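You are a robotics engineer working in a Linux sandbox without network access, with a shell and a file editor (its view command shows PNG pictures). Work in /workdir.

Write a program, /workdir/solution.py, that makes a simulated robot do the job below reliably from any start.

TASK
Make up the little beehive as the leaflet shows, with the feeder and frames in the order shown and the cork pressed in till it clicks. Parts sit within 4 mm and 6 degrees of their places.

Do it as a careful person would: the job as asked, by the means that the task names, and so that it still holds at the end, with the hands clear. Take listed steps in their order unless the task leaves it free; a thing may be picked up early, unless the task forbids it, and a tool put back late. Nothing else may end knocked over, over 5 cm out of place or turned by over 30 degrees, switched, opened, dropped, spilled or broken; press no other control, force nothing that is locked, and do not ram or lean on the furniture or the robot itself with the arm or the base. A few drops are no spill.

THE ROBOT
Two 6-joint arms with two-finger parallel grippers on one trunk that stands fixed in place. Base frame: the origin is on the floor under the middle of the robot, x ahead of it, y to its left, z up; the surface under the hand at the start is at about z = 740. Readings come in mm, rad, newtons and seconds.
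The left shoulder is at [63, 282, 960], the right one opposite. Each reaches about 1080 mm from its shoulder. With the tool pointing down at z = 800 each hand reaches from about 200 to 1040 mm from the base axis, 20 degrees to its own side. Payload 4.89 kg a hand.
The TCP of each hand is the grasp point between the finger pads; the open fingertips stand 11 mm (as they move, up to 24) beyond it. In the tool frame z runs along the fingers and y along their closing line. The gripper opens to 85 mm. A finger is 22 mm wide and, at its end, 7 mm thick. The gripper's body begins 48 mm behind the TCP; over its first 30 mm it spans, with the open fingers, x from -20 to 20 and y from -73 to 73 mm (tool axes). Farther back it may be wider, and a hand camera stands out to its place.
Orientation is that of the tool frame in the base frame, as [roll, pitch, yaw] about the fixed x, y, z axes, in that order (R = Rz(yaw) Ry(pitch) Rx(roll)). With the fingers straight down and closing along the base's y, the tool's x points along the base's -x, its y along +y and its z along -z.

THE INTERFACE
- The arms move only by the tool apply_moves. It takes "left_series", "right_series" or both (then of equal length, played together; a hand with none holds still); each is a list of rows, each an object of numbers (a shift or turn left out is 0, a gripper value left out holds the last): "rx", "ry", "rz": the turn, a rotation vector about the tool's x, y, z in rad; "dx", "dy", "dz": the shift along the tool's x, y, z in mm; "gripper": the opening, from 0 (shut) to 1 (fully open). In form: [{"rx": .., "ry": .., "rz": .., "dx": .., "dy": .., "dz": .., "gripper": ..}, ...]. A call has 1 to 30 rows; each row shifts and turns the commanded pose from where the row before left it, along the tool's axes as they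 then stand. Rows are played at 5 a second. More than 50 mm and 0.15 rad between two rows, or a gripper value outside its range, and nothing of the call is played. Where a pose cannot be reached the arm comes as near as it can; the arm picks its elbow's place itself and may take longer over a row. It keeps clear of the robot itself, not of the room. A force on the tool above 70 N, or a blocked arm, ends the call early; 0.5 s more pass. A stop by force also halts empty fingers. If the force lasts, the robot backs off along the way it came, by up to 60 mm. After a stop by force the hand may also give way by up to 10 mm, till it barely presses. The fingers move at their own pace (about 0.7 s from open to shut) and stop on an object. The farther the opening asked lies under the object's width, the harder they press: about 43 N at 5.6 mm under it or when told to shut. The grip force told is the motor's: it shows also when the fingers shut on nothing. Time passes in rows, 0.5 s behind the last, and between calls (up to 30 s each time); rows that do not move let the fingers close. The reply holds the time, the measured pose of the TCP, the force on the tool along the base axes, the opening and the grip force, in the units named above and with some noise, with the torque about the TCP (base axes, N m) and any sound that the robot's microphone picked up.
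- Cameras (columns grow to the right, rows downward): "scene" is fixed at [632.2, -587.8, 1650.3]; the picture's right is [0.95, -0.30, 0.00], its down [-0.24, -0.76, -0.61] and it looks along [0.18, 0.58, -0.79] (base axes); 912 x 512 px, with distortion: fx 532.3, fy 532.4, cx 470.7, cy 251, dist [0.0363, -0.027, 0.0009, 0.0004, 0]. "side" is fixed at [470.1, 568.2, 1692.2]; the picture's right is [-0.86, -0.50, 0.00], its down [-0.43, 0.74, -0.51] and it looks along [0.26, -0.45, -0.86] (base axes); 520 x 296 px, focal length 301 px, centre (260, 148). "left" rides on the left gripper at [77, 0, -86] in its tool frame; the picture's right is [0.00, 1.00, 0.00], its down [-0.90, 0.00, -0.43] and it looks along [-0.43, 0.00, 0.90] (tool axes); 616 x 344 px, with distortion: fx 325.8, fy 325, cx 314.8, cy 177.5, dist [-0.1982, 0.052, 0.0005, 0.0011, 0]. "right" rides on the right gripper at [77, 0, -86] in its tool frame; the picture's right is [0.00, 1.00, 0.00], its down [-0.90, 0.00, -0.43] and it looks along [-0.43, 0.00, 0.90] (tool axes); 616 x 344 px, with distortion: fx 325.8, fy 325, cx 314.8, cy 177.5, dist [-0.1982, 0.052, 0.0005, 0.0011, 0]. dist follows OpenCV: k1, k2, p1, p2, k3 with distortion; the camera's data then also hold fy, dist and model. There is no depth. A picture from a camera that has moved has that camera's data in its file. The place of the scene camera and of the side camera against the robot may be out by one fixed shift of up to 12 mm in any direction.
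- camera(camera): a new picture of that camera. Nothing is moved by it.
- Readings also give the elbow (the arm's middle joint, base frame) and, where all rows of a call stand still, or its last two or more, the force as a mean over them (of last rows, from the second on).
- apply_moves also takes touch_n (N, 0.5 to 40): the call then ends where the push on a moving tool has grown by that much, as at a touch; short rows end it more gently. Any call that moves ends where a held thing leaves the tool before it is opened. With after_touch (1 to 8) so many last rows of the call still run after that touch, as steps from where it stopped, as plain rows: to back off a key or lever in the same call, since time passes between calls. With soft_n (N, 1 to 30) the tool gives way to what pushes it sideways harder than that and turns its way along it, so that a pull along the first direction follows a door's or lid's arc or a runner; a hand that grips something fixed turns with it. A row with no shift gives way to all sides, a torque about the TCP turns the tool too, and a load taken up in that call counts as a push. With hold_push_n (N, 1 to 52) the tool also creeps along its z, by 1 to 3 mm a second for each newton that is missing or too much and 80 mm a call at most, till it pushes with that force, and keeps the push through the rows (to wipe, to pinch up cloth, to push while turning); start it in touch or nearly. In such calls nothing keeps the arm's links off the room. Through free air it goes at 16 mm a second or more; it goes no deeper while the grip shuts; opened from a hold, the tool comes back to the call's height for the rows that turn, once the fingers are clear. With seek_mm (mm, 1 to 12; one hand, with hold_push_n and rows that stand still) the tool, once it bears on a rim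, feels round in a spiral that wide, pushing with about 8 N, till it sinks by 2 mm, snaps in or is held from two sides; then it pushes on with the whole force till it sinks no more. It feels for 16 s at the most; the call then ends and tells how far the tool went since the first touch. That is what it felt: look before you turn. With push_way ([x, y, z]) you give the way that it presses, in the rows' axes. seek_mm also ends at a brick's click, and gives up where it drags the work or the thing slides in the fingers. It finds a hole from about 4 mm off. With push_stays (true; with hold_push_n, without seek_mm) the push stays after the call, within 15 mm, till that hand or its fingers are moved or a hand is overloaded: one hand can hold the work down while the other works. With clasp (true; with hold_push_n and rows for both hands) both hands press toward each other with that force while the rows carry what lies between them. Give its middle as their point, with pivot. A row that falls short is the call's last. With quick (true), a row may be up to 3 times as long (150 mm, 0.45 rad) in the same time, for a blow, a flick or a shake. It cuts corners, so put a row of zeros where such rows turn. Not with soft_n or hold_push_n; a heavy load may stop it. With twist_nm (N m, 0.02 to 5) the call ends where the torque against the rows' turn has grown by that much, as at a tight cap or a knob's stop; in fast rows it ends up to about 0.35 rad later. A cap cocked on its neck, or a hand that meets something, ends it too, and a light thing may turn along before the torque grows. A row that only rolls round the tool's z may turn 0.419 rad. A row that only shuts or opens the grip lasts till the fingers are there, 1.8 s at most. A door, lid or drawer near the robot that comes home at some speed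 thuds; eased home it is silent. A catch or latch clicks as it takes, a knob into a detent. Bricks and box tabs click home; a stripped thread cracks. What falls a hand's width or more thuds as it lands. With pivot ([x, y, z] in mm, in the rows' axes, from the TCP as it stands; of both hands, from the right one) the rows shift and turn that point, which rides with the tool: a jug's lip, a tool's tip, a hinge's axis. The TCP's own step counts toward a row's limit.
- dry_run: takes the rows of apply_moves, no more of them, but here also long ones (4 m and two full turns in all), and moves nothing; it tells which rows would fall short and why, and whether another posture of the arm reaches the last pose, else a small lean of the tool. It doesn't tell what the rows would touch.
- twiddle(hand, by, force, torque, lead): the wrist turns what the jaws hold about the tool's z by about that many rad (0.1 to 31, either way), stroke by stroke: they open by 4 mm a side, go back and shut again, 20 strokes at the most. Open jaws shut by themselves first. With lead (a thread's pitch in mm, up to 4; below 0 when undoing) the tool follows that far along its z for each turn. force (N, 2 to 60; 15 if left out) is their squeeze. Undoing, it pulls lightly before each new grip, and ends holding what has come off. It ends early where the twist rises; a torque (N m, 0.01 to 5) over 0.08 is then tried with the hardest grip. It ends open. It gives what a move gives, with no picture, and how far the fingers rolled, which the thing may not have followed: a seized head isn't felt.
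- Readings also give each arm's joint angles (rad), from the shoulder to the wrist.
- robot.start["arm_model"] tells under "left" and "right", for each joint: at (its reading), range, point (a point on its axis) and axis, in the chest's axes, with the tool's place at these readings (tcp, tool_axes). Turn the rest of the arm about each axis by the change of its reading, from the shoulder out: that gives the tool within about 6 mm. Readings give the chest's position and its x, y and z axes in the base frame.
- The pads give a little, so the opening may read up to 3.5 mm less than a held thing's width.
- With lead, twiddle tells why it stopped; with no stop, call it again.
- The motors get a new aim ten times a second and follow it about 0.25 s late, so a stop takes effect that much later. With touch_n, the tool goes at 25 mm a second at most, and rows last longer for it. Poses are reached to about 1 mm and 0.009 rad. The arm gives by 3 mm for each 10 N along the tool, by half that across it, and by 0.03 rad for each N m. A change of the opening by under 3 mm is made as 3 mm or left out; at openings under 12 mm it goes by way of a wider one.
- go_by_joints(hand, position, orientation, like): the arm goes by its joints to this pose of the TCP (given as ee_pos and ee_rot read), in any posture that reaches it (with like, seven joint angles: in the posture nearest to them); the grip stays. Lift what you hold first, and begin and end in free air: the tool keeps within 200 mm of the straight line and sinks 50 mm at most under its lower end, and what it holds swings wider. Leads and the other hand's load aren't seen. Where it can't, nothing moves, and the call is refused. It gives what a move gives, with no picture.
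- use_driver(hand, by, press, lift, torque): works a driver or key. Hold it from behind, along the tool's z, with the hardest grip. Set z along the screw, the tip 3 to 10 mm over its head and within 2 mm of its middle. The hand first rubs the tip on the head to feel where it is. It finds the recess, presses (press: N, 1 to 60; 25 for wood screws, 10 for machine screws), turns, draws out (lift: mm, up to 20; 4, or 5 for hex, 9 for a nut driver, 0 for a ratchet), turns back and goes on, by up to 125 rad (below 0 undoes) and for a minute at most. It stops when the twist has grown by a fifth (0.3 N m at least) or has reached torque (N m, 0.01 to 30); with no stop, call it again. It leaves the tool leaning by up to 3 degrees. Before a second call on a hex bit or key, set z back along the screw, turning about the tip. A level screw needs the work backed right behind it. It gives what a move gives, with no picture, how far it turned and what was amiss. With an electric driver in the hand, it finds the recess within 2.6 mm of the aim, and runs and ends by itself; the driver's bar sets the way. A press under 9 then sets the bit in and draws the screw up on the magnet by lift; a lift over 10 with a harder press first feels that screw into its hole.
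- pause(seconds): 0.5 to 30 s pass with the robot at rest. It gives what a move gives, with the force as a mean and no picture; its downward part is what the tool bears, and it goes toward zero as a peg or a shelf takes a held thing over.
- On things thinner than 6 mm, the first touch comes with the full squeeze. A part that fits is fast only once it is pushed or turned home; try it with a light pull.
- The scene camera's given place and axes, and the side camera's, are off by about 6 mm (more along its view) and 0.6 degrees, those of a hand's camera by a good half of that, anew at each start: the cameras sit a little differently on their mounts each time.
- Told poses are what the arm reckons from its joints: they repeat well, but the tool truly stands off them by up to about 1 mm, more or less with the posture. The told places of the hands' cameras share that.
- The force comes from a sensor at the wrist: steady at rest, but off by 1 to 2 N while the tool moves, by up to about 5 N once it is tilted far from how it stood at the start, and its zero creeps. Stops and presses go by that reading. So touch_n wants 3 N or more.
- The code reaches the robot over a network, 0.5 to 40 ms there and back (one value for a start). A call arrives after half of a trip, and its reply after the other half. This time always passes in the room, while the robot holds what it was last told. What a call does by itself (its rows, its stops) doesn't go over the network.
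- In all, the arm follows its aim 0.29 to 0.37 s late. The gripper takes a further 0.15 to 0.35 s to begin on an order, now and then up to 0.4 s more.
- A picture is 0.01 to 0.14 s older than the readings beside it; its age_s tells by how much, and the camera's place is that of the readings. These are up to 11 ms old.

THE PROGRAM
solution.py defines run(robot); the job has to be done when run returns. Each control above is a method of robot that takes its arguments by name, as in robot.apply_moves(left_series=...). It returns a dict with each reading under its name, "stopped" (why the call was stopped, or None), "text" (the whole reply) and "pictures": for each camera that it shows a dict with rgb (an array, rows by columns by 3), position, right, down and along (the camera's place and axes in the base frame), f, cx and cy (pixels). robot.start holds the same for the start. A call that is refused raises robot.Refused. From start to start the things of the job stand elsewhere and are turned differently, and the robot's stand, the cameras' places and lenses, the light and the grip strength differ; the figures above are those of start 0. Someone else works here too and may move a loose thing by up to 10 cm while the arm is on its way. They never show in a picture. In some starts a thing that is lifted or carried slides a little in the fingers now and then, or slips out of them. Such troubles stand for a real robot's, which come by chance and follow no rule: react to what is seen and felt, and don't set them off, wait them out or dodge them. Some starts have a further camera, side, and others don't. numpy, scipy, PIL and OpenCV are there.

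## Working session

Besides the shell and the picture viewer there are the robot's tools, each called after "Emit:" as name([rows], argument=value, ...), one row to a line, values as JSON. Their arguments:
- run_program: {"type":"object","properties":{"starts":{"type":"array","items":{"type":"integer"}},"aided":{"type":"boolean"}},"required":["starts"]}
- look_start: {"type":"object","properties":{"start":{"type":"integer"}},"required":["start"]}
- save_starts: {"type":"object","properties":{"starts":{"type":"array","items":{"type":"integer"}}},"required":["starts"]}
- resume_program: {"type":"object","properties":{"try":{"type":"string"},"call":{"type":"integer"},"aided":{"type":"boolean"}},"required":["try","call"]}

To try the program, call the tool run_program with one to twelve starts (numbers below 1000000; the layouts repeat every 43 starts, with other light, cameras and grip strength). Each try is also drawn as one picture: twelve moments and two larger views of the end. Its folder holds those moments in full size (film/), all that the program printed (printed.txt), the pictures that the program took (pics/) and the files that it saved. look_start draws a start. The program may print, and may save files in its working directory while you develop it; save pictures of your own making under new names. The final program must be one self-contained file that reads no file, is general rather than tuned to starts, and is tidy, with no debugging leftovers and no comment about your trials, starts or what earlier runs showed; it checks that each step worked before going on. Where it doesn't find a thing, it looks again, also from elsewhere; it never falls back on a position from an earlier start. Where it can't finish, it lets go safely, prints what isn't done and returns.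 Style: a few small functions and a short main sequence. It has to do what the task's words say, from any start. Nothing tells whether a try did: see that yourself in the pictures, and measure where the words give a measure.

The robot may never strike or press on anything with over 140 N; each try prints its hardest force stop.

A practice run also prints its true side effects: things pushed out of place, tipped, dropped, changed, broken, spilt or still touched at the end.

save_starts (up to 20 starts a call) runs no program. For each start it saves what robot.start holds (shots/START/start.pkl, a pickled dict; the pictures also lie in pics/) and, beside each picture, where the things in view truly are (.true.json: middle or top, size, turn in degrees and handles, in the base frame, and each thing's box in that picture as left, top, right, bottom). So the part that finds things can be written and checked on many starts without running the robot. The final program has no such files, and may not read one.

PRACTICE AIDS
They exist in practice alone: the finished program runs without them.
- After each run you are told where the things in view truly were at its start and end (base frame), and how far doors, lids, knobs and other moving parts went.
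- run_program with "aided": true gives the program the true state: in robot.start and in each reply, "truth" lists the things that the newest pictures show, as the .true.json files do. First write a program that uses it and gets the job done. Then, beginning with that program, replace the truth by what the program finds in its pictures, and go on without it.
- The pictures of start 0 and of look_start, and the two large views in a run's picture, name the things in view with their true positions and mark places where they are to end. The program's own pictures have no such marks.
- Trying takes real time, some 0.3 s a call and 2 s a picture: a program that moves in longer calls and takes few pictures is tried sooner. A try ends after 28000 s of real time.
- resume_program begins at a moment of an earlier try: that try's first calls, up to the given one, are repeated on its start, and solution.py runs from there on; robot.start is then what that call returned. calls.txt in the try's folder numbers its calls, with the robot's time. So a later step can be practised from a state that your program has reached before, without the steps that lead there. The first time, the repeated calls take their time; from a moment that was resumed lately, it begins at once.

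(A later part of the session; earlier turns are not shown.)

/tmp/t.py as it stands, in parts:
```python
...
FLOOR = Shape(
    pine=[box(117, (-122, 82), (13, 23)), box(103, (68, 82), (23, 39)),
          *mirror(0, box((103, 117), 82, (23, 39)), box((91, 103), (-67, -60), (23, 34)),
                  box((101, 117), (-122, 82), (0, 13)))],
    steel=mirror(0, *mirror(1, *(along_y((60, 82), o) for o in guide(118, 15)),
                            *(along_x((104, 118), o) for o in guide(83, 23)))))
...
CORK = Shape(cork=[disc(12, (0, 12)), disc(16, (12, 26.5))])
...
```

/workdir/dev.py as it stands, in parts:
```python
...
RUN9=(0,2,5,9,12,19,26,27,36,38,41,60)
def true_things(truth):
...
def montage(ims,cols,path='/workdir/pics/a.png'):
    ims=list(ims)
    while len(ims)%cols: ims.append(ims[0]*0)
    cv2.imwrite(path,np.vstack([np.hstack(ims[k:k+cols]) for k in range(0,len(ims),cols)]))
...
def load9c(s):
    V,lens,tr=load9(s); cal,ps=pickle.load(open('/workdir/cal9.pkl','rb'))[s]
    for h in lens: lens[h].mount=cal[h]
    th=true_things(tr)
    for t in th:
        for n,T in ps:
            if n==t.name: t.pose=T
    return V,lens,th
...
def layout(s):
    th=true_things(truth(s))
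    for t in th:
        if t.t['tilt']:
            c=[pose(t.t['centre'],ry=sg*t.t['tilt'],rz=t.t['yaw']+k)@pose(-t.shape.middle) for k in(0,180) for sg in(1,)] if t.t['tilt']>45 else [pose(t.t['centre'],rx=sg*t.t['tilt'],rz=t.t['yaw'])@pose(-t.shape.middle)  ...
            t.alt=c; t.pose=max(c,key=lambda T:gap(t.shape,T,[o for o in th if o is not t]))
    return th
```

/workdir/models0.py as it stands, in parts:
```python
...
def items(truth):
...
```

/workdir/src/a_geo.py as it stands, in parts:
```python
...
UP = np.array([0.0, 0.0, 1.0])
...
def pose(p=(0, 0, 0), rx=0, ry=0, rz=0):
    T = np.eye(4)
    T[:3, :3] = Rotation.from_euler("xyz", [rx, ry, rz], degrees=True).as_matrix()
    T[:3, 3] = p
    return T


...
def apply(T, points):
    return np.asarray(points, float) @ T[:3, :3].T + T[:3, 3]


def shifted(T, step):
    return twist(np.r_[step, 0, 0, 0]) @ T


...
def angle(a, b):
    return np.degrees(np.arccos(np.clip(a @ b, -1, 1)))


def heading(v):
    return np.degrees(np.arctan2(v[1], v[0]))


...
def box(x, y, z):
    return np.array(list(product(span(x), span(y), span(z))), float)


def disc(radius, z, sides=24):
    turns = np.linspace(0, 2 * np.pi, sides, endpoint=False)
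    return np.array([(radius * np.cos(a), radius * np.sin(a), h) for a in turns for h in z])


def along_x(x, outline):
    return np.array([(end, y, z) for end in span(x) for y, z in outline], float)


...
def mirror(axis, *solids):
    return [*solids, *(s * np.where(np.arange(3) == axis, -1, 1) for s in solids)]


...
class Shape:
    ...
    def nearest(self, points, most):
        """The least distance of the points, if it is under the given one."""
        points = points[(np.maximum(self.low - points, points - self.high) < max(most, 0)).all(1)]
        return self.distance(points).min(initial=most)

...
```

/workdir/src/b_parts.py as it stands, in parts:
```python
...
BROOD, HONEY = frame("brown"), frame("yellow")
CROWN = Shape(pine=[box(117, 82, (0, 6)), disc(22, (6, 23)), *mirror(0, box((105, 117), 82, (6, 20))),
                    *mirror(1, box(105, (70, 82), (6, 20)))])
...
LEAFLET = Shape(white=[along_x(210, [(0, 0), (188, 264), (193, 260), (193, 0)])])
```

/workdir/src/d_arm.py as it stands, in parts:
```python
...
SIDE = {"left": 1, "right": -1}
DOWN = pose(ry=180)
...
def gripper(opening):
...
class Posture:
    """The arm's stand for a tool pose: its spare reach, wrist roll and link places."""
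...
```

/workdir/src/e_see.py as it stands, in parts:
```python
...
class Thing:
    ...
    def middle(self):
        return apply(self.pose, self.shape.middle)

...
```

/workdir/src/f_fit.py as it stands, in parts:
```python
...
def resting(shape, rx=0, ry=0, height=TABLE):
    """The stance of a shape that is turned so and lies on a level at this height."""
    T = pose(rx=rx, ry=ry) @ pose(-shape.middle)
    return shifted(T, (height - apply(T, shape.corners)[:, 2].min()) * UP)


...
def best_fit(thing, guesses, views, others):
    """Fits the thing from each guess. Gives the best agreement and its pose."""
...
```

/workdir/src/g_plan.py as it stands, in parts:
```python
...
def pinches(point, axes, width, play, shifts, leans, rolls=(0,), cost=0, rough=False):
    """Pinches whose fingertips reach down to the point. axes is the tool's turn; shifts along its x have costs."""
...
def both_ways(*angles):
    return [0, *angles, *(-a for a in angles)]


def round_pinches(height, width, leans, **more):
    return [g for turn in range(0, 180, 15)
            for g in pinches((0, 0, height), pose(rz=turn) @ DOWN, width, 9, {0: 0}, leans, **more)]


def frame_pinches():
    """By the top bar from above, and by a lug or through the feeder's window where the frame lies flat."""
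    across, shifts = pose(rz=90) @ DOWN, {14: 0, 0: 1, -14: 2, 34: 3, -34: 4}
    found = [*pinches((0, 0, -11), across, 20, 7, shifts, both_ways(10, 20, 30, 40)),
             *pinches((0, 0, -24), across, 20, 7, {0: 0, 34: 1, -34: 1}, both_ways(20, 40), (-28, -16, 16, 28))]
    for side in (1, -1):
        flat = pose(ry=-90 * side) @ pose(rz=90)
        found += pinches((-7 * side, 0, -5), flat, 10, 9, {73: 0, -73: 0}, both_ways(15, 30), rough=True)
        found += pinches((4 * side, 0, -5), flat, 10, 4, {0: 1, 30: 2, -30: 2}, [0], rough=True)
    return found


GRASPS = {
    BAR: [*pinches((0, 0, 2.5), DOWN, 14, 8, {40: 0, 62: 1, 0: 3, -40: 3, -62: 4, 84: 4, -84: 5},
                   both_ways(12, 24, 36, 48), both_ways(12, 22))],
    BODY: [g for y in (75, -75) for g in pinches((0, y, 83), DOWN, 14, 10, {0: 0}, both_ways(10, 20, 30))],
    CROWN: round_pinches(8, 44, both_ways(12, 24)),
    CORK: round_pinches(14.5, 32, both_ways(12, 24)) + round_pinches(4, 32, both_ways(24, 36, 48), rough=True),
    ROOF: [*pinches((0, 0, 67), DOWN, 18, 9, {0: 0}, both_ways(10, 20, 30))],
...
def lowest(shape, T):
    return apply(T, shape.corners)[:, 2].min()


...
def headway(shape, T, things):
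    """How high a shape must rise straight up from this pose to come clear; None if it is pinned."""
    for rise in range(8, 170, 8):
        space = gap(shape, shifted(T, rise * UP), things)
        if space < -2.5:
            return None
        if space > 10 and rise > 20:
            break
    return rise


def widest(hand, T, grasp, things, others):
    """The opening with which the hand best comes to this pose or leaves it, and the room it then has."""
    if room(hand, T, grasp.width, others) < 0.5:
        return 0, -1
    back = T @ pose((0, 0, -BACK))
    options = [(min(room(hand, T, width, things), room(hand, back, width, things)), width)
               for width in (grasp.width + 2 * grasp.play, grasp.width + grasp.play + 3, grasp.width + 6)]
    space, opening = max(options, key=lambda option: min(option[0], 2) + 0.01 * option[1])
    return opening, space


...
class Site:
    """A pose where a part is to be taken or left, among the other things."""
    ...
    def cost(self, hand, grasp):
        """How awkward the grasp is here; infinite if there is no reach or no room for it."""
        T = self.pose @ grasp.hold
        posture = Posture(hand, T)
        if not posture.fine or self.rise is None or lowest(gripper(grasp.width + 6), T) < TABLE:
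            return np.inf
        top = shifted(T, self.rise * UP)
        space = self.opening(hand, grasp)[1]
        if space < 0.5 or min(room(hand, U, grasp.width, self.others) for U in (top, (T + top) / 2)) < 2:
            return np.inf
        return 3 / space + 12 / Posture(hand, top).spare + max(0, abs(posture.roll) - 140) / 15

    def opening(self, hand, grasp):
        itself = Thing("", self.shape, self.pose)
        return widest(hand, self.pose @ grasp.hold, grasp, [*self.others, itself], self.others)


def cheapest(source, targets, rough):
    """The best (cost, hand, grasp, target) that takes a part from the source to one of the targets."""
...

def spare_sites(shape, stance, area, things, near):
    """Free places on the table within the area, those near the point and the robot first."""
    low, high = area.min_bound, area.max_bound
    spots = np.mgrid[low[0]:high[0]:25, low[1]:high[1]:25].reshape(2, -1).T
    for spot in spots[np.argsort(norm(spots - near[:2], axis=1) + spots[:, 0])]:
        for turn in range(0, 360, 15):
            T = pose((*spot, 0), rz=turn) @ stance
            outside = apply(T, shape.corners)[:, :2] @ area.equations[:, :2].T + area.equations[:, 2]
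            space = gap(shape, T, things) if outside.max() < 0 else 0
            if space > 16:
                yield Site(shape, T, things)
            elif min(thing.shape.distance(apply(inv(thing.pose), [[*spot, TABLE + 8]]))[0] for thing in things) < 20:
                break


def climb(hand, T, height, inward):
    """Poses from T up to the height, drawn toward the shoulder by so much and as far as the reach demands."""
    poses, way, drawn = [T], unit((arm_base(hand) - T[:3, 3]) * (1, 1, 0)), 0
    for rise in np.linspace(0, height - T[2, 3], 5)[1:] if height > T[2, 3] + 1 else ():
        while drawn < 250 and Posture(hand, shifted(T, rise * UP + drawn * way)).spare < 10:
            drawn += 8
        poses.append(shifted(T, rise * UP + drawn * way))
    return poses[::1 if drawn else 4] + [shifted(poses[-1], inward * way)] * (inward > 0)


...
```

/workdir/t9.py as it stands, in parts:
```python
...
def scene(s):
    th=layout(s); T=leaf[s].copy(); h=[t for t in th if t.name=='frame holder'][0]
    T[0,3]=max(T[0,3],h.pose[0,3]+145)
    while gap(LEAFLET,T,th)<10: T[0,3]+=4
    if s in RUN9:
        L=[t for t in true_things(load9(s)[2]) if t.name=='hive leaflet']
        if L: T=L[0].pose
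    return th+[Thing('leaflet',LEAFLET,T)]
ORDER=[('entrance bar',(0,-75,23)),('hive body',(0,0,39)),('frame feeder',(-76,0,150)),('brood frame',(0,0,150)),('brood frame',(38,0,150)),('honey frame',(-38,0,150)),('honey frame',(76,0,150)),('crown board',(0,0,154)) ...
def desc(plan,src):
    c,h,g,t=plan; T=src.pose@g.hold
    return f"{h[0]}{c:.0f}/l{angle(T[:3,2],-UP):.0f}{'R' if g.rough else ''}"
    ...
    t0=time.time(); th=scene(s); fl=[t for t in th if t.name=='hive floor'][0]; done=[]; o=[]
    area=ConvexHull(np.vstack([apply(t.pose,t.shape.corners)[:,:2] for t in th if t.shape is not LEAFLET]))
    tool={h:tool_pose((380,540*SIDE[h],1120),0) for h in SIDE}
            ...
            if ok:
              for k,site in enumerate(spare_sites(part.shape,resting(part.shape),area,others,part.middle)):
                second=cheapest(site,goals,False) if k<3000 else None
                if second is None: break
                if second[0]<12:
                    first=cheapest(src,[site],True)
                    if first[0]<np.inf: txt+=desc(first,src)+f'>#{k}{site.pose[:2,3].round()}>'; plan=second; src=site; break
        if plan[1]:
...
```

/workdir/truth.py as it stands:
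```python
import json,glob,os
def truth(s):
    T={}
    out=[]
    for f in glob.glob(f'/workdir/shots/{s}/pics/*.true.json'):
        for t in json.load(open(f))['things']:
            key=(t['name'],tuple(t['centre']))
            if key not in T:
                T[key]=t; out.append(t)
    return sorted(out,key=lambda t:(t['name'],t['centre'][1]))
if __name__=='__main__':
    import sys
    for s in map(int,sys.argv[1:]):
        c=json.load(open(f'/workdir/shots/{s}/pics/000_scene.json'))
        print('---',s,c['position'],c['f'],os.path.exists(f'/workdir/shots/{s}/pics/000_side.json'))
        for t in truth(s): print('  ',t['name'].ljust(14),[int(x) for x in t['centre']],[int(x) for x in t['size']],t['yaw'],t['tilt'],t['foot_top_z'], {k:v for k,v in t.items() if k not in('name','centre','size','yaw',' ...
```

```bash
cd /workdir && cat > t10.py <<'EOF'
from t9 import *
s=18; th=scene(s); fl=[t for t in th if t.name=='hive floor'][0]; done=[]
print({k:len(v) for k,v in zip('bar body crown cork roof f b h'.split(),GRASPS.values())},len(gripper(30).points),len(FLOOR.points))
for n,p in ORDER:
    part=[t for t in th if t.name==n and t not in done][0]; others=[t for t in th if t is not part]
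    goals=[Site(part.shape,fl.pose@pose(p,rz=a),others) for a in range(0,360,30 if part.shape is CORK else 180)]
    src=Site(part.shape,part.pose,others); t0=time.time()
    g=sorted(GRASPS[part.shape],key=lambda g:g.cost)[0]
    print(n,src.rise,goals[0].rise,[(h,round(Posture(h,x.pose@g.hold).spare),np.round(x.opening(h,g),1).tolist(),round(x.cost(h,g),1)) for h in SIDE for x in(src,goals[0])],round(time.time()-t0,2),flush=True)
    part.pose=goals[0].pose; done.append(part)
EOF
timeout 100 python3 t10.py | sed 's/np.float64//g'
```

```text
{'bar': 630, 'body': 28, 'crown': 120, 'cork': 288, 'roof': 14, 'f': 262, 'b': 262, 'h': 262} 1423 2049
entrance bar 24 40 [('left', 35, [30.0, 3.3], (1.3)), ('left', 352, [30.0, 3.3], (0.9)), ('right', 41, [30.0, 3.3], (1.2)), ('right', 300, [30.0, 3.3], (0.9))] 0.16
hive body 24 24 [('left', 342, [34.0, 10.0], (0.3)), ('left', 195, [34.0, 10.0], (0.4)), ('right', -37, [0, -1], inf), ('right', 184, [34.0, 10.0], (0.4))] 0.13
frame feeder 104 32 [('left', 214, [34.0, 3.1], (1.0)), ('left', 303, [26.0, -0.0], inf), ('right', -47, [0, -1], inf), ('right', 205, [26.0, -0.0], inf)] 0.1
brood frame 104 112 [('left', 206, [34.0, 3.3], (1.0)), ('left', 254, [34.0, 7.0], (0.5)), ('right', -15, [0, -1], inf), ('right', 251, [34.0, 7.0], (0.5))] 0.09
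brood frame 104 112 [('left', 222, [34.0, 3.1], (1.0)), ('left', 227, [26.0, 1.0], (3.1)), ('right', -151, [0, -1], inf), ('right', 272, [26.0, 1.0], (3.1))] 0.08
honey frame 104 112 [('left', 220, [34.0, 3.2], (1.0)), ('left', 279, [26.0, 1.0], (3.1)), ('right', -81, [0, -1], inf), ('right', 229, [26.0, 1.0], (3.1))] 0.09
honey frame 104 112 [('left', 222, [34.0, 7.0], (0.5)), ('left', 199, [26.0, 0.0], inf), ('right', -116, [0, -1], inf), ('right', 290, [26.0, 0.0], inf)] 0.08
crown board 24 24 [('left', 61, [62.0, 5.6], (0.7)), ('left', 237, [62.0, 5.6], (0.6)), ('right', 454, [62.0, 5.6], (0.6)), ('right', 233, [62.0, 5.6], (0.6))] 0.21
cork stopper 24 None [('left', 87, [50.0, 9.0], (0.5)), ('left', 230, [50.0, 5.0], inf), ('right', 95, [50.0, 9.0], (0.5)), ('right', 226, [50.0, 5.0], inf)] 0.15
hive roof 24 32 [('left', -83, [0, -1], inf), ('left', 213, [36.0, 5.2], (0.6)), ('right', 223, [36.0, 5.2], (0.6)), ('right', 209, [36.0, 5.2], (0.6))] 0.15
```

```bash
cd /workdir && python3 - <<'EOF'
p='/workdir/src/a_geo.py'; s=open(p).read()
s=s.replace('''def along_x(''','''def ring(inner, outer, z):
    rims = [disc(radius, z).reshape(24, 2, 3) for radius in (inner, outer)]
    return [np.vstack([*rims[0][[k - 2, k]], *rims[1][[k - 2, k - 1, k]]]) for k in range(0, 24, 2)]


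def along_x(''')
open(p,'w').write(s)
p='/workdir/src/b_parts.py'; s=open(p).read()
s=s.replace("disc(22, (6, 23)), *mirror(0, box((105, 117), 82, (6, 20))),","*ring(12.6, 22, (6, 23)), *mirror(0, box((105, 117), 82, (6, 20))),")
open(p,'w').write(s)
p='/workdir/src/g_plan.py'; s=open(p).read()
s=s.replace("if space > 10 and rise > 20:","if space > 14 and rise > 20:")
s=s.replace("grasp.width + grasp.play + 3, grasp.width + 6)]","grasp.width + grasp.play + 2, grasp.width + 4)]")
s=s.replace("lowest(gripper(grasp.width + 6), T)","lowest(gripper(grasp.width + 4), T)")
s=s.replace("if space < 0.5 or min(","if space < 0 or min(").replace("return 3 / space + 12","return 4 / (space + 1) + 12")
a=s.index("def spare_sites"); b=s.index("def climb")
s=s[:a]+'''def outline(shape, T):
    return cv2.convexHull(apply(T, shape.corners)[:, :2].astype(np.float32))[:, 0]


def spare_sites(shape, stance, area, things):
    """Free places within the area of the table, the roomy ones near the robot first."""
    low = area.min(0) - 200
    free = np.zeros((np.ptp(area, axis=0)[::-1].astype(int) + 400) // 4, np.uint8)
    for corners, value in [(area, 1), *((outline(thing.shape, thing.pose), 0) for thing in things)]:
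        cv2.fillConvexPoly(free, ((corners - low) / 4).round().astype(np.int32), value)
    space = 4 * cv2.distanceTransform(free, cv2.DIST_L2, 3).T
    spots = np.mgrid[50:len(space) - 50:6, 50:len(space.T) - 50:6].reshape(2, -1).T
    places = []
    for turn in range(0, 360, 15):
        cells = spots[:, None] + (apply(pose(rz=turn) @ stance, shape.points[::4])[:, :2] / 4).round().astype(int)
        for (x, y), least in zip(low + 4 * spots, space[cells[..., 0], cells[..., 1]].min(1)):
            if least > 14:
                places.append((x + abs(y) / 2 - 4 * min(least, 50), pose((x, y, 0), rz=turn) @ stance))
    return [Site(shape, T, things) for _, T in sorted(places, key=lambda place: place[0])]


'''+s[b:]
open(p,'w').write(s)
p='/workdir/t9.py'; s=open(p).read()
s=s.replace("area=ConvexHull(np.vstack([apply(t.pose,t.shape.corners)[:,:2] for t in th if t.shape is not LEAFLET]))","area=cv2.convexHull(np.vstack([outline(t.shape,t.pose) for t in th if t.shape is not LEAFLET]))[:,0]")
s=s.replace("""              for k,site in enumerate(spare_sites(part.shape,resting(part.shape),area,others,part.middle)):
                second=cheapest(site,goals,False) if k<3000 else None
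                if second is None: break
                if second[0]<12:
                    first=cheapest(src,[site],True)
                    if first[0]<np.inf: txt+=desc(first,src)+f'>#{k}{site.pose[:2,3].round()}>'; plan=second; src=site; break""",
"""              ok.sort(key=lambda x:x[0]); sites=spare_sites(part.shape,resting(part.shape),area,others); txt+=f'{len(sites)}sites'; hit=False
              for c1,h1,g1 in ok[:6]:
                for k,site in enumerate(sites[:1500]):
                  if site.cost(h1,g1)<6:
                    second=cheapest(site,goals,False)
                    if second[0]<12: hit=True; break
                if hit: txt+=desc((c1,h1,g1,0),src)+f'>#{k}{site.pose[:2,3].round()}>'; plan=second; src=site; break""")
open(p,'w').write(s)
EOF
timeout 300 python3 t9.py 18 0 27
```

```text
18 3s 
0 2s bar:[0 picks, direct inf]FAIL(rise 24,48) stopper:[0 picks, direct inf]FAIL(rise 24,32)Traceback (most recent call last):
  File "/workdir/t9.py", line 17, in <module>
    t0=time.time(); th=scene(s); fl=[t for t in th if t.name=='hive floor'][0]; done=[]; o=[]
                       ~~~~~^^^
  File "/workdir/t9.py", line 4, in scene
    th=layout(s); T=leaf[s].copy(); h=[t for t in th if t.name=='frame holder'][0]
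                                      ~~~~~~~~~~~~~~~~~~~~~~~~~~~~~~~~~~~~~~~~~^^^
IndexError: list index out of range
```

```bash
cd /workdir && python3 - <<'EOF'
p='/workdir/dev.py'; s=open(p).read()
s=s.replace("    th=true_things(truth(s))\n","""    tr=truth(s)
    if not any(t['name']=='frame holder' for t in tr):
        b=[t for t in tr if t['name']=='brood frame']; c=np.mean([t['centre'] for t in b],0)
        tr.append(dict(name='frame holder',centre=[c[0],c[1],793.5],yaw=b[0]['yaw'],tilt=0))
    th=true_things(tr)
""")
open(p,'w').write(s)
EOF
cat > t10.py <<'EOF'
from t9 import *
s=int(sys.argv[1]); th=scene(s); print([(t.name,t.middle.round()[:2].tolist(),round(heading(t.pose[:2,0]))) for t in th])
for n in sys.argv[2:]:
    part=[t for t in th if n in t.name][0]; others=[t for t in th if t is not part]; src=Site(part.shape,part.pose,others)
    rows=[]
    for g in GRASPS[part.shape]:
        for h in SIDE:
            T=part.pose@g.hold; P=Posture(h,T); sh=gripper(g.width+4)
            rows.append((round(P.spare),round(Posture(h,shifted(T,src.rise*UP)).spare),h,round(angle(T[:3,2],-UP)),round(g.cost),g.rough,round(P.roll),'table',round(lowest(sh,T)-740,1),'self',round(gap(sh,T,[part]),1),'grip',min((round(gap(sh,T,[o])),o.name) for o in others),'link',min((round(o.shape.nearest(apply(inv(o.pose),P.links),99)-55),o.name) for o in others),round(P.links[:,2].min()-795)))
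    rows=[r for r in rows if r[0]>-15]
    rows.sort(key=lambda r:-min(r[8],r[10],r[12][0],r[14][0],r[15],r[0]))
    for r in rows[:10]: print(*r)
EOF
timeout 300 python3 t10.py 0 bar cork | sed 's/np.float64//g'
```

```text
[('brood frame', [925.0, 267.0], -90), ('brood frame', [925.0, 443.0], -90), ('cork stopper', [1034.0, -70.0], -113), ('crown board', [725.0, -249.0], -83), ('entrance bar', [1053.0, 175.0], -93), ('frame feeder', [925.0, 311.0], -90), ('frame holder', [925.0, 355.0], -90), ('hive body', [722.0, 379.0], -84), ('hive floor', [837.0, 53.0], -103), ('hive roof', [952.0, -259.0], -96), ('honey frame', [925.0, 355.0], -90), ('honey frame', [925.0, 399.0], -90), ('leaflet', [1199.0, 67.0], -91)]
2 2 left 25 11 True 90 table 2.2 self 0.5 grip (-3, 'frame holder') link (34, 'brood frame') 143
-2 -2 left 32 12 True 91 table 2.3 self -0.0 grip (-4, 'frame holder') link (22, 'hive body') 132
-5 -6 left 22 10 True 87 table 2.0 self -0.3 grip (-1, 'brood frame') link (36, 'brood frame') 145
-5 -5 left 25 11 True 87 table 2.2 self 0.5 grip (-4, 'frame holder') link (34, 'brood frame') 143
-5 -5 left 25 8 True -93 table 2.2 self 0.6 grip (5, 'hive floor') link (34, 'brood frame') 143
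-2 -2 left 32 9 True -89 table 2.3 self -0.0 grip (-5, 'frame holder') link (22, 'hive body') 132
-5 -6 left 22 10 True -93 table 2.0 self -0.3 grip (1, 'frame holder') link (36, 'brood frame') 145
2 2 left 25 11 True -90 table 2.2 self 0.6 grip (-5, 'frame holder') link (34, 'brood frame') 143
-6 -6 left 32 13 True 89 table 2.3 self -0.0 grip (-4, 'frame holder') link (21, 'hive body') 132
-6 -6 left 32 10 True -91 table 2.3 self -0.0 grip (4, 'frame holder') link (21, 'hive body') 132
-1 1 right 48 6 True -148 table 4.3 self 2.0 grip (3, 'hive floor') link (4, 'hive floor') 56
9 10 right 36 3 True 20 table 4.3 self 2.0 grip (-4, 'hive roof') link (31, 'hive roof') 101
9 10 right 36 3 True -160 table 4.3 self 2.0 grip (-4, 'hive roof') link (31, 'hive roof') 101
26 29 right 48 6 True -163 table 4.3 self 2.0 grip (-4, 'hive roof') link (-6, 'hive floor') 46
23 24 right 36 3 True 5 table 4.3 self 2.0 grip (-7, 'hive roof') link (32, 'hive roof') 97
23 24 right 36 3 True -175 table 4.3 self 2.0 grip (-7, 'hive roof') link (32, 'hive roof') 97
28 29 right 36 3 True -9 table 4.3 self 2.0 grip (-7, 'hive roof') link (35, 'hive roof') 98
28 29 right 36 3 True 171 table 4.3 self 2.0 grip (-7, 'hive roof') link (35, 'hive roof') 98
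26 29 right 48 6 True 17 table 4.3 self 2.0 grip (-8, 'hive floor') link (-6, 'hive floor') 46
23 24 right 36 3 True -24 table 4.3 self 2.0 grip (-8, 'hive roof') link (38, 'hive roof') 103
```

```bash
cd /workdir && python3 - <<'EOF'
p='/workdir/src/g_plan.py'; s=open(p).read()
s=s.replace("both_ways(12, 24, 36, 48), both_ways(12, 22))],","both_ways(8, 16, 24, 36, 48), both_ways(12, 20, 26))],")
s=s.replace("round_pinches(4, 32, both_ways(24, 36, 48), rough=True)","round_pinches(4, 32, both_ways(24, 32, 40, 48), rough=True)")
open(p,'w').write(s)
EOF
(timeout 560 python3 t9.py $(seq 0 21) > o1.txt 2>&1 &) ; timeout 560 python3 t9.py $(seq 22 42) > o2.txt 2>&1; sleep 5; cat o1.txt o2.txt
```

```text
0 3s bar:[3 picks, direct inf]106sitesl13/l30R>#0[652.   5.]>l2/l0 stopper:[0 picks, direct inf]FAIL(rise 24,32)
1 2s bar:[0 picks, direct inf]FAIL(rise None,48)
2 2s feeder:l4/l13
3 2s 
4 2s 
5 2s feeder:[0 picks, direct inf]FAIL(rise 24,112)
6 2s 
7 2s 
8 2s 
9 4s feeder:[12 picks, direct inf]858sitesl2/l15R>#472[594. 414.]>l3/l0
10 2s stopper:[1 picks, direct inf]5352sitesr7/l48R>#18[702. 135.]>r1/l0
11 2s stopper:r5/l24
12 6s bar:[208 picks, direct inf]97sitesl8/l14R>#0[ 654. -189.]>r2/l0 feeder:l5/l10
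13 3s stopper:[5 picks, direct inf]5408sitesr4/l32R>#0[ 589. -101.]>l1/l0
14 3s 
15 2s 
16 2s 
17 3s bar:[16 picks, direct inf]99sitesr12/l26R>#4[898. -30.]>r3/l8
18 2s 
19 3s 
20 2s 
21 2s 
22 2s feeder:[0 picks, direct inf]FAIL(rise 24,112)
23 3s feeder:[26 picks, direct inf]916sitesr1/l1R>#149[526. 103.]>r3/l0
24 2s 
25 2s 
26 2s 
27 2s bar:l6/l36 feeder:[0 picks, direct inf]FAIL(rise 24,112)
28 2s bar:r4/l24 honey:l4/l20
29 3s feeder:l7/l30
30 2s bar:l6/l36
31 6s 
32 2s 
33 2s 
34 2s 
35 5s feeder:[10 picks, direct inf]1301sitesl4/l15R>#530[577. 316.]>l3/l0
36 2s feeder:[0 picks, direct inf]FAIL(rise 120,112)
37 2s bar:r6/l24 stopper:[1 picks, direct inf]6048sitesl5/l32R>#4[641. 180.]>l1/l0
38 6s bar:[0 picks, direct inf]FAIL(rise None,48) feeder:[0 picks, direct inf]FAIL(rise 112,112)
39 2s 
40 6s 
41 3s feeder:[10 picks, direct inf]676sitesl9/l25R>#0[616.  11.]>l3/l0 stopper:[4 picks, direct inf]5296sitesr5/l40R>#1[616. -13.]>r1/l0
42 2s 
```

```bash
cd /workdir && cat >> dev.py <<'EOF'
COL={'pine':(120,190,230),'steel':(160,160,160),'red':(40,40,220),'green':(90,160,60),'white':(240,240,240),'grey':(170,170,170),'brown':(40,70,110),'yellow':(40,220,240),'comb':(40,140,160),'cork':(70,130,190),'black':(30,30,30)}
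def topview(things,centre,half=260,sc=1.15,label=''):
    n=int(2*half*sc); im=np.full((n,n,3),70,np.uint8); px=lambda P:np.c_[(centre[1]+half-P[:,1])*sc,(centre[0]+half-P[:,0])*sc].astype(np.int32)
    S=[(apply(t.pose,s),c) for t in things for c,g in t.shape.solids.items() for s in g]
    for P,c in sorted(S,key=lambda x:x[0][:,2].max()):
        h=cv2.convexHull(px(P)); 
        if c!='black': cv2.fillConvexPoly(im,h,COL[c])
        cv2.polylines(im,[h],True,(255,0,255) if c=='black' else (0,0,0),1)
    cv2.putText(im,label,(5,22),0,.8,(0,255,255),2); return im
EOF
python3 - <<'EOF'
p='/workdir/t9.py'; s=open(p).read()
s=s.replace("    return th+[","""    if s in RUN9:
        f=[t for t in th if t.name=='frame feeder'][0]
        if f.t['tilt']:
            V,_,_=load9c(s); f.leeway=LOOSE; f.pose=best_fit(f,f.alt,V,[t for t in th if t is not f])[1]
    return th+[""")
open(p,'w').write(s)
EOF
python3 - <<'EOF'
from t9 import *
ims=[]
for s in (1,5,22,27,36,38):
    th=scene(s); f=[t for t in th if t.name=='frame feeder'][0]
    ims.append(topview(th,f.middle-(60,0,0),label=f"{s} {f.middle.round()[:2]} t{f.t['tilt']}"))
montage(ims,3)
EOF
```

```text
(no output)
```

View /workdir/pics/a.png

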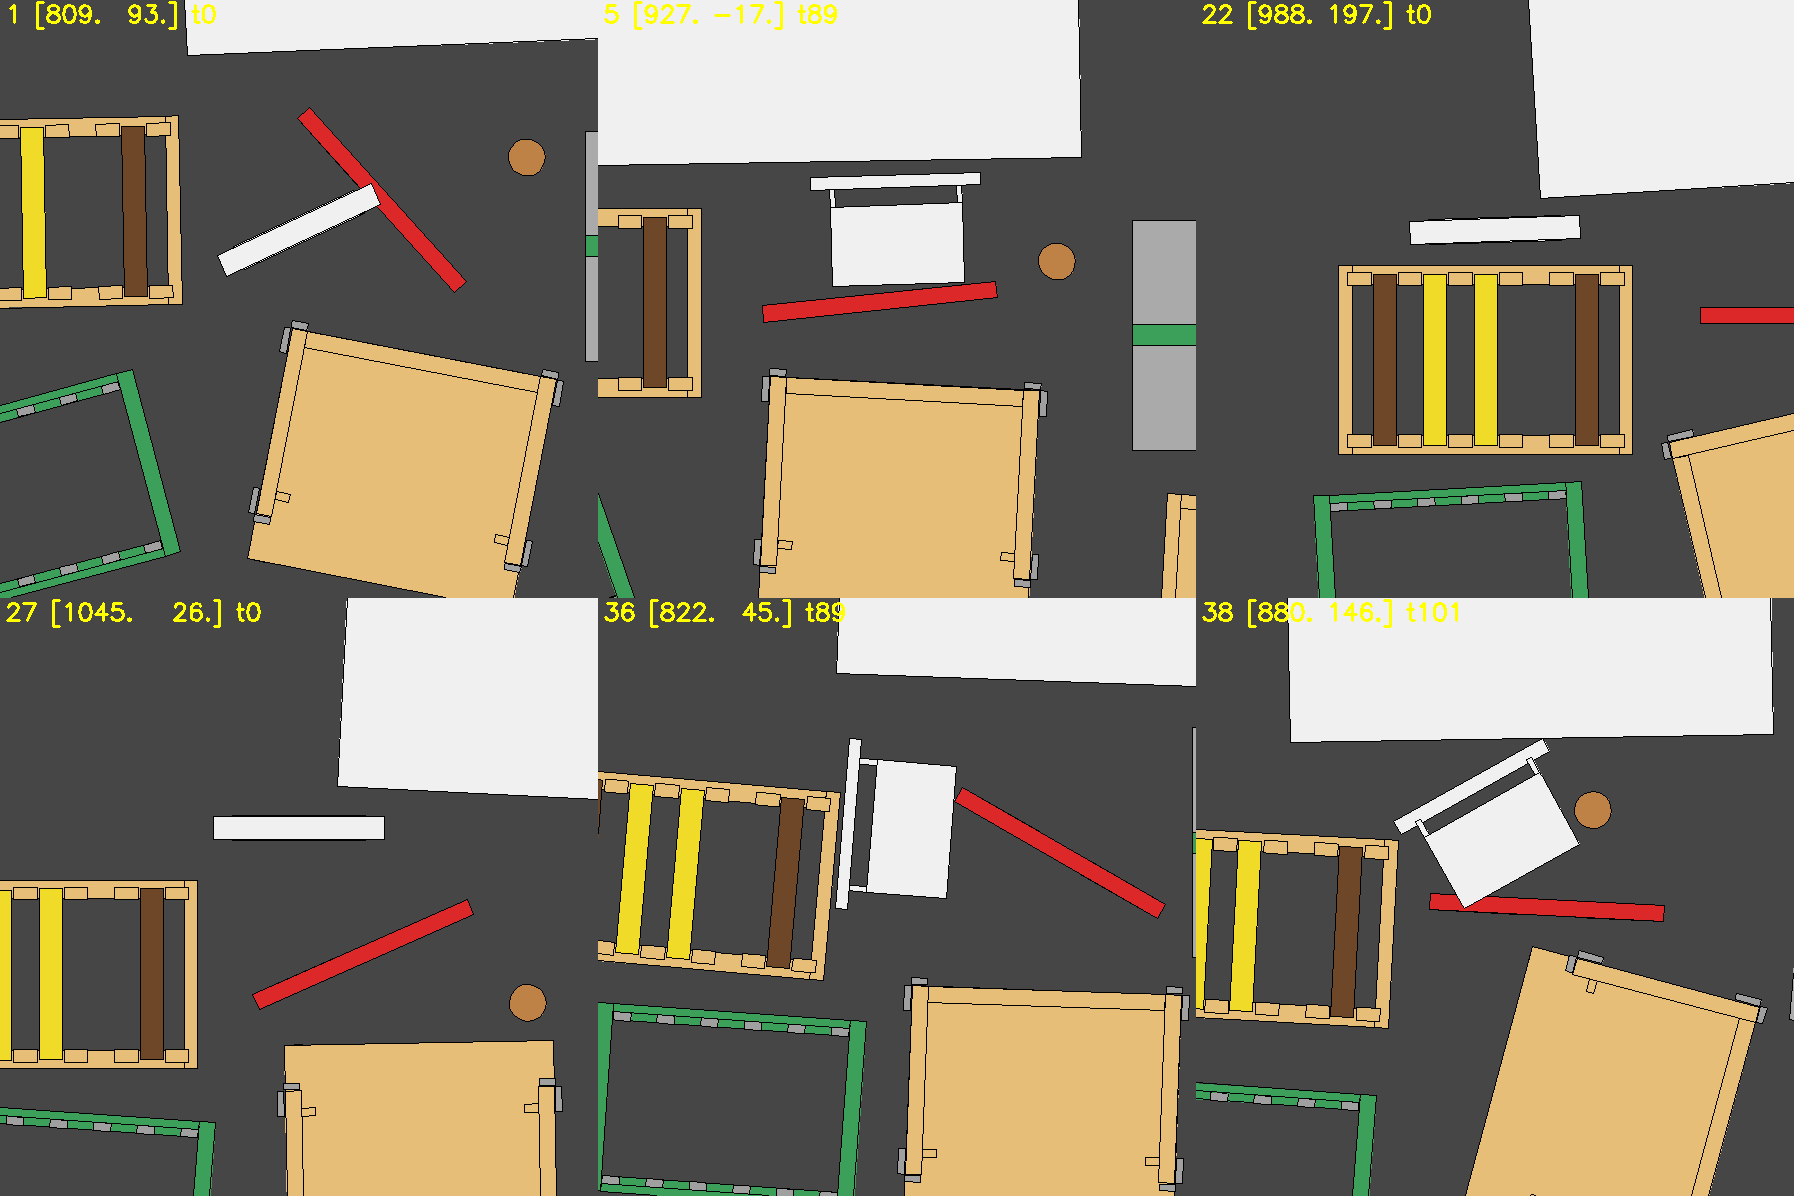

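```bash
cd /workdir && python3 - <<'EOF'
p='/workdir/src/g_plan.py'; s=open(p).read()
a=s.index("def frame_pinches"); b=s.index("GRASPS = {")
s=s[:a]+'''def frame_pinches():
    """By the top bar from above or aslant, and by a lug or through the feeder's window where the frame lies flat."""
    across, bar = pose(rz=90) @ DOWN, np.array([0, 0, -5])
    found = [*pinches((0, 0, -11), across, 20, 7, {14: 0, 0: 1, -14: 2, 34: 3, -34: 4}, both_ways(10, 20, 30, 40))]
    for roll in both_ways(16, 24, 32, 40, 48)[1:]:
        slant = across @ pose(rx=roll)
        found += pinches(bar + 9 * slant[:3, 2], slant, 22, 7, {0: 0, 30: 1, -30: 1}, both_ways(15, 30),
                         cost=4 + abs(roll) / 6, rough=True)
    for side in (1, -1):
        flat = pose(ry=-90 * side) @ pose(rz=90)
        found += pinches(bar + (-7.5 * side, 0, 0), flat, 10, 9, {73: 0, -73: 0}, both_ways(12, 24, 36),
                         both_ways(10, 20), rough=True)
        found += pinches(bar + (4 * side, 0, 0), flat, 10, 4, {0: 2, 30: 3, -30: 3}, [0], rough=True)
    return found


'''+s[b:]
open(p,'w').write(s)
p='/workdir/t10.py'; s=open(p).read()
s=s.replace("print([(t.name,t.middle.round()[:2].tolist(),round(heading(t.pose[:2,0]))) for t in th])","""fl=[t for t in th if t.name=='hive floor'][0]
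for n,p in ORDER:
    if sys.argv[2] in n: break
    [t for t in th if t.name==n][0].pose=fl.pose@pose(p)""").replace("rows[:10]","rows[:5]")
open(p,'w').write(s)
EOF
for s in 5 22 27 36 38; do echo == $s; timeout 300 python3 t10.py $s feeder | sed 's/np.float64//g; s/[(),]//g'; done
```

```text
== 5
2 2 right 36 3 True 91 table 4.2 self 2.0 grip 4 'leaflet' link 44 'brood frame' 123
2 2 right 36 3 True -89 table 4.2 self 2.0 grip 4 'leaflet' link 44 'brood frame' 123
37 37 right 38 7 True 91 table 4.1 self 0.5 grip 7 'leaflet' link 40 'hive roof' 122
37 37 right 38 7 True -89 table 4.1 self 0.5 grip 7 'leaflet' link 40 'hive roof' 122
33 33 right 27 5 True 94 table 4.0 self 0.2 grip 7 'leaflet' link 13 'hive body' 141
== 22
1 -1 left 40 7 False 97 table 83.7 self 2.0 grip 3 'frame holder' link 44 'brood frame' 194
1 -1 left 40 8 False -83 table 83.7 self 2.0 grip 3 'frame holder' link 44 'brood frame' 194
23 20 left 16 8 True 80 table 75.4 self 1.7 grip 1 'frame holder' link 44 'brood frame' 224
41 38 left 22 8 True 85 table 75.4 self 1.7 grip 1 'frame holder' link 44 'brood frame' 220
23 20 left 16 8 True -100 table 75.4 self 1.7 grip 1 'frame holder' link 44 'brood frame' 224
== 27
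8 7 left 35 11 True -99 table 71.2 self 1.5 grip 19 'frame holder' link 44 'brood frame' 178
8 7 left 35 11 True 81 table 71.2 self 1.5 grip 19 'frame holder' link 44 'brood frame' 178
5 5 left 43 12 True -98 table 71.2 self 1.4 grip 17 'frame holder' link 44 'brood frame' 154
14 14 left 43 13 True -96 table 71.2 self 1.4 grip 6 'frame holder' link 44 'brood frame' 156
5 5 left 43 12 True 82 table 71.2 self 1.4 grip 13 'brood frame' link 44 'brood frame' 154
== 36
23 6 left 2 0 True -9 table 5.1 self 2.0 grip 11 'frame holder' link 44 'brood frame' 157
23 6 left 2 0 True 171 table 5.1 self 2.0 grip 6 'frame holder' link 44 'brood frame' 157
75 61 left 13 0 True 171 table 5.1 self 1.0 grip 1 'frame holder' link 31 'hive body' 154
1 -11 right 13 0 True -151 table 5.1 self 1.0 grip 1 'frame holder' link 32 'hive body' 154
60 46 left 18 4 True -11 table 4.9 self -0.2 grip 6 'frame holder' link 33 'hive body' 152
== 38
17 -1 left 10 3 True 57 table 12.7 self 0.0 grip 16 'brood frame' link 44 'brood frame' 163
17 -1 left 10 3 True -123 table 12.7 self -0.0 grip 16 'frame holder' link 44 'brood frame' 163
48 37 left 16 7 True 51 table 6.1 self -1.4 grip 0 'leaflet' link 25 'hive body' 155
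48 37 left 16 7 True -129 table 6.1 self -1.4 grip 0 'leaflet' link 25 'hive body' 155
56 47 left 24 5 True 52 table 6.3 self -2.1 grip 0 'leaflet' link 36 'brood frame' 144
```

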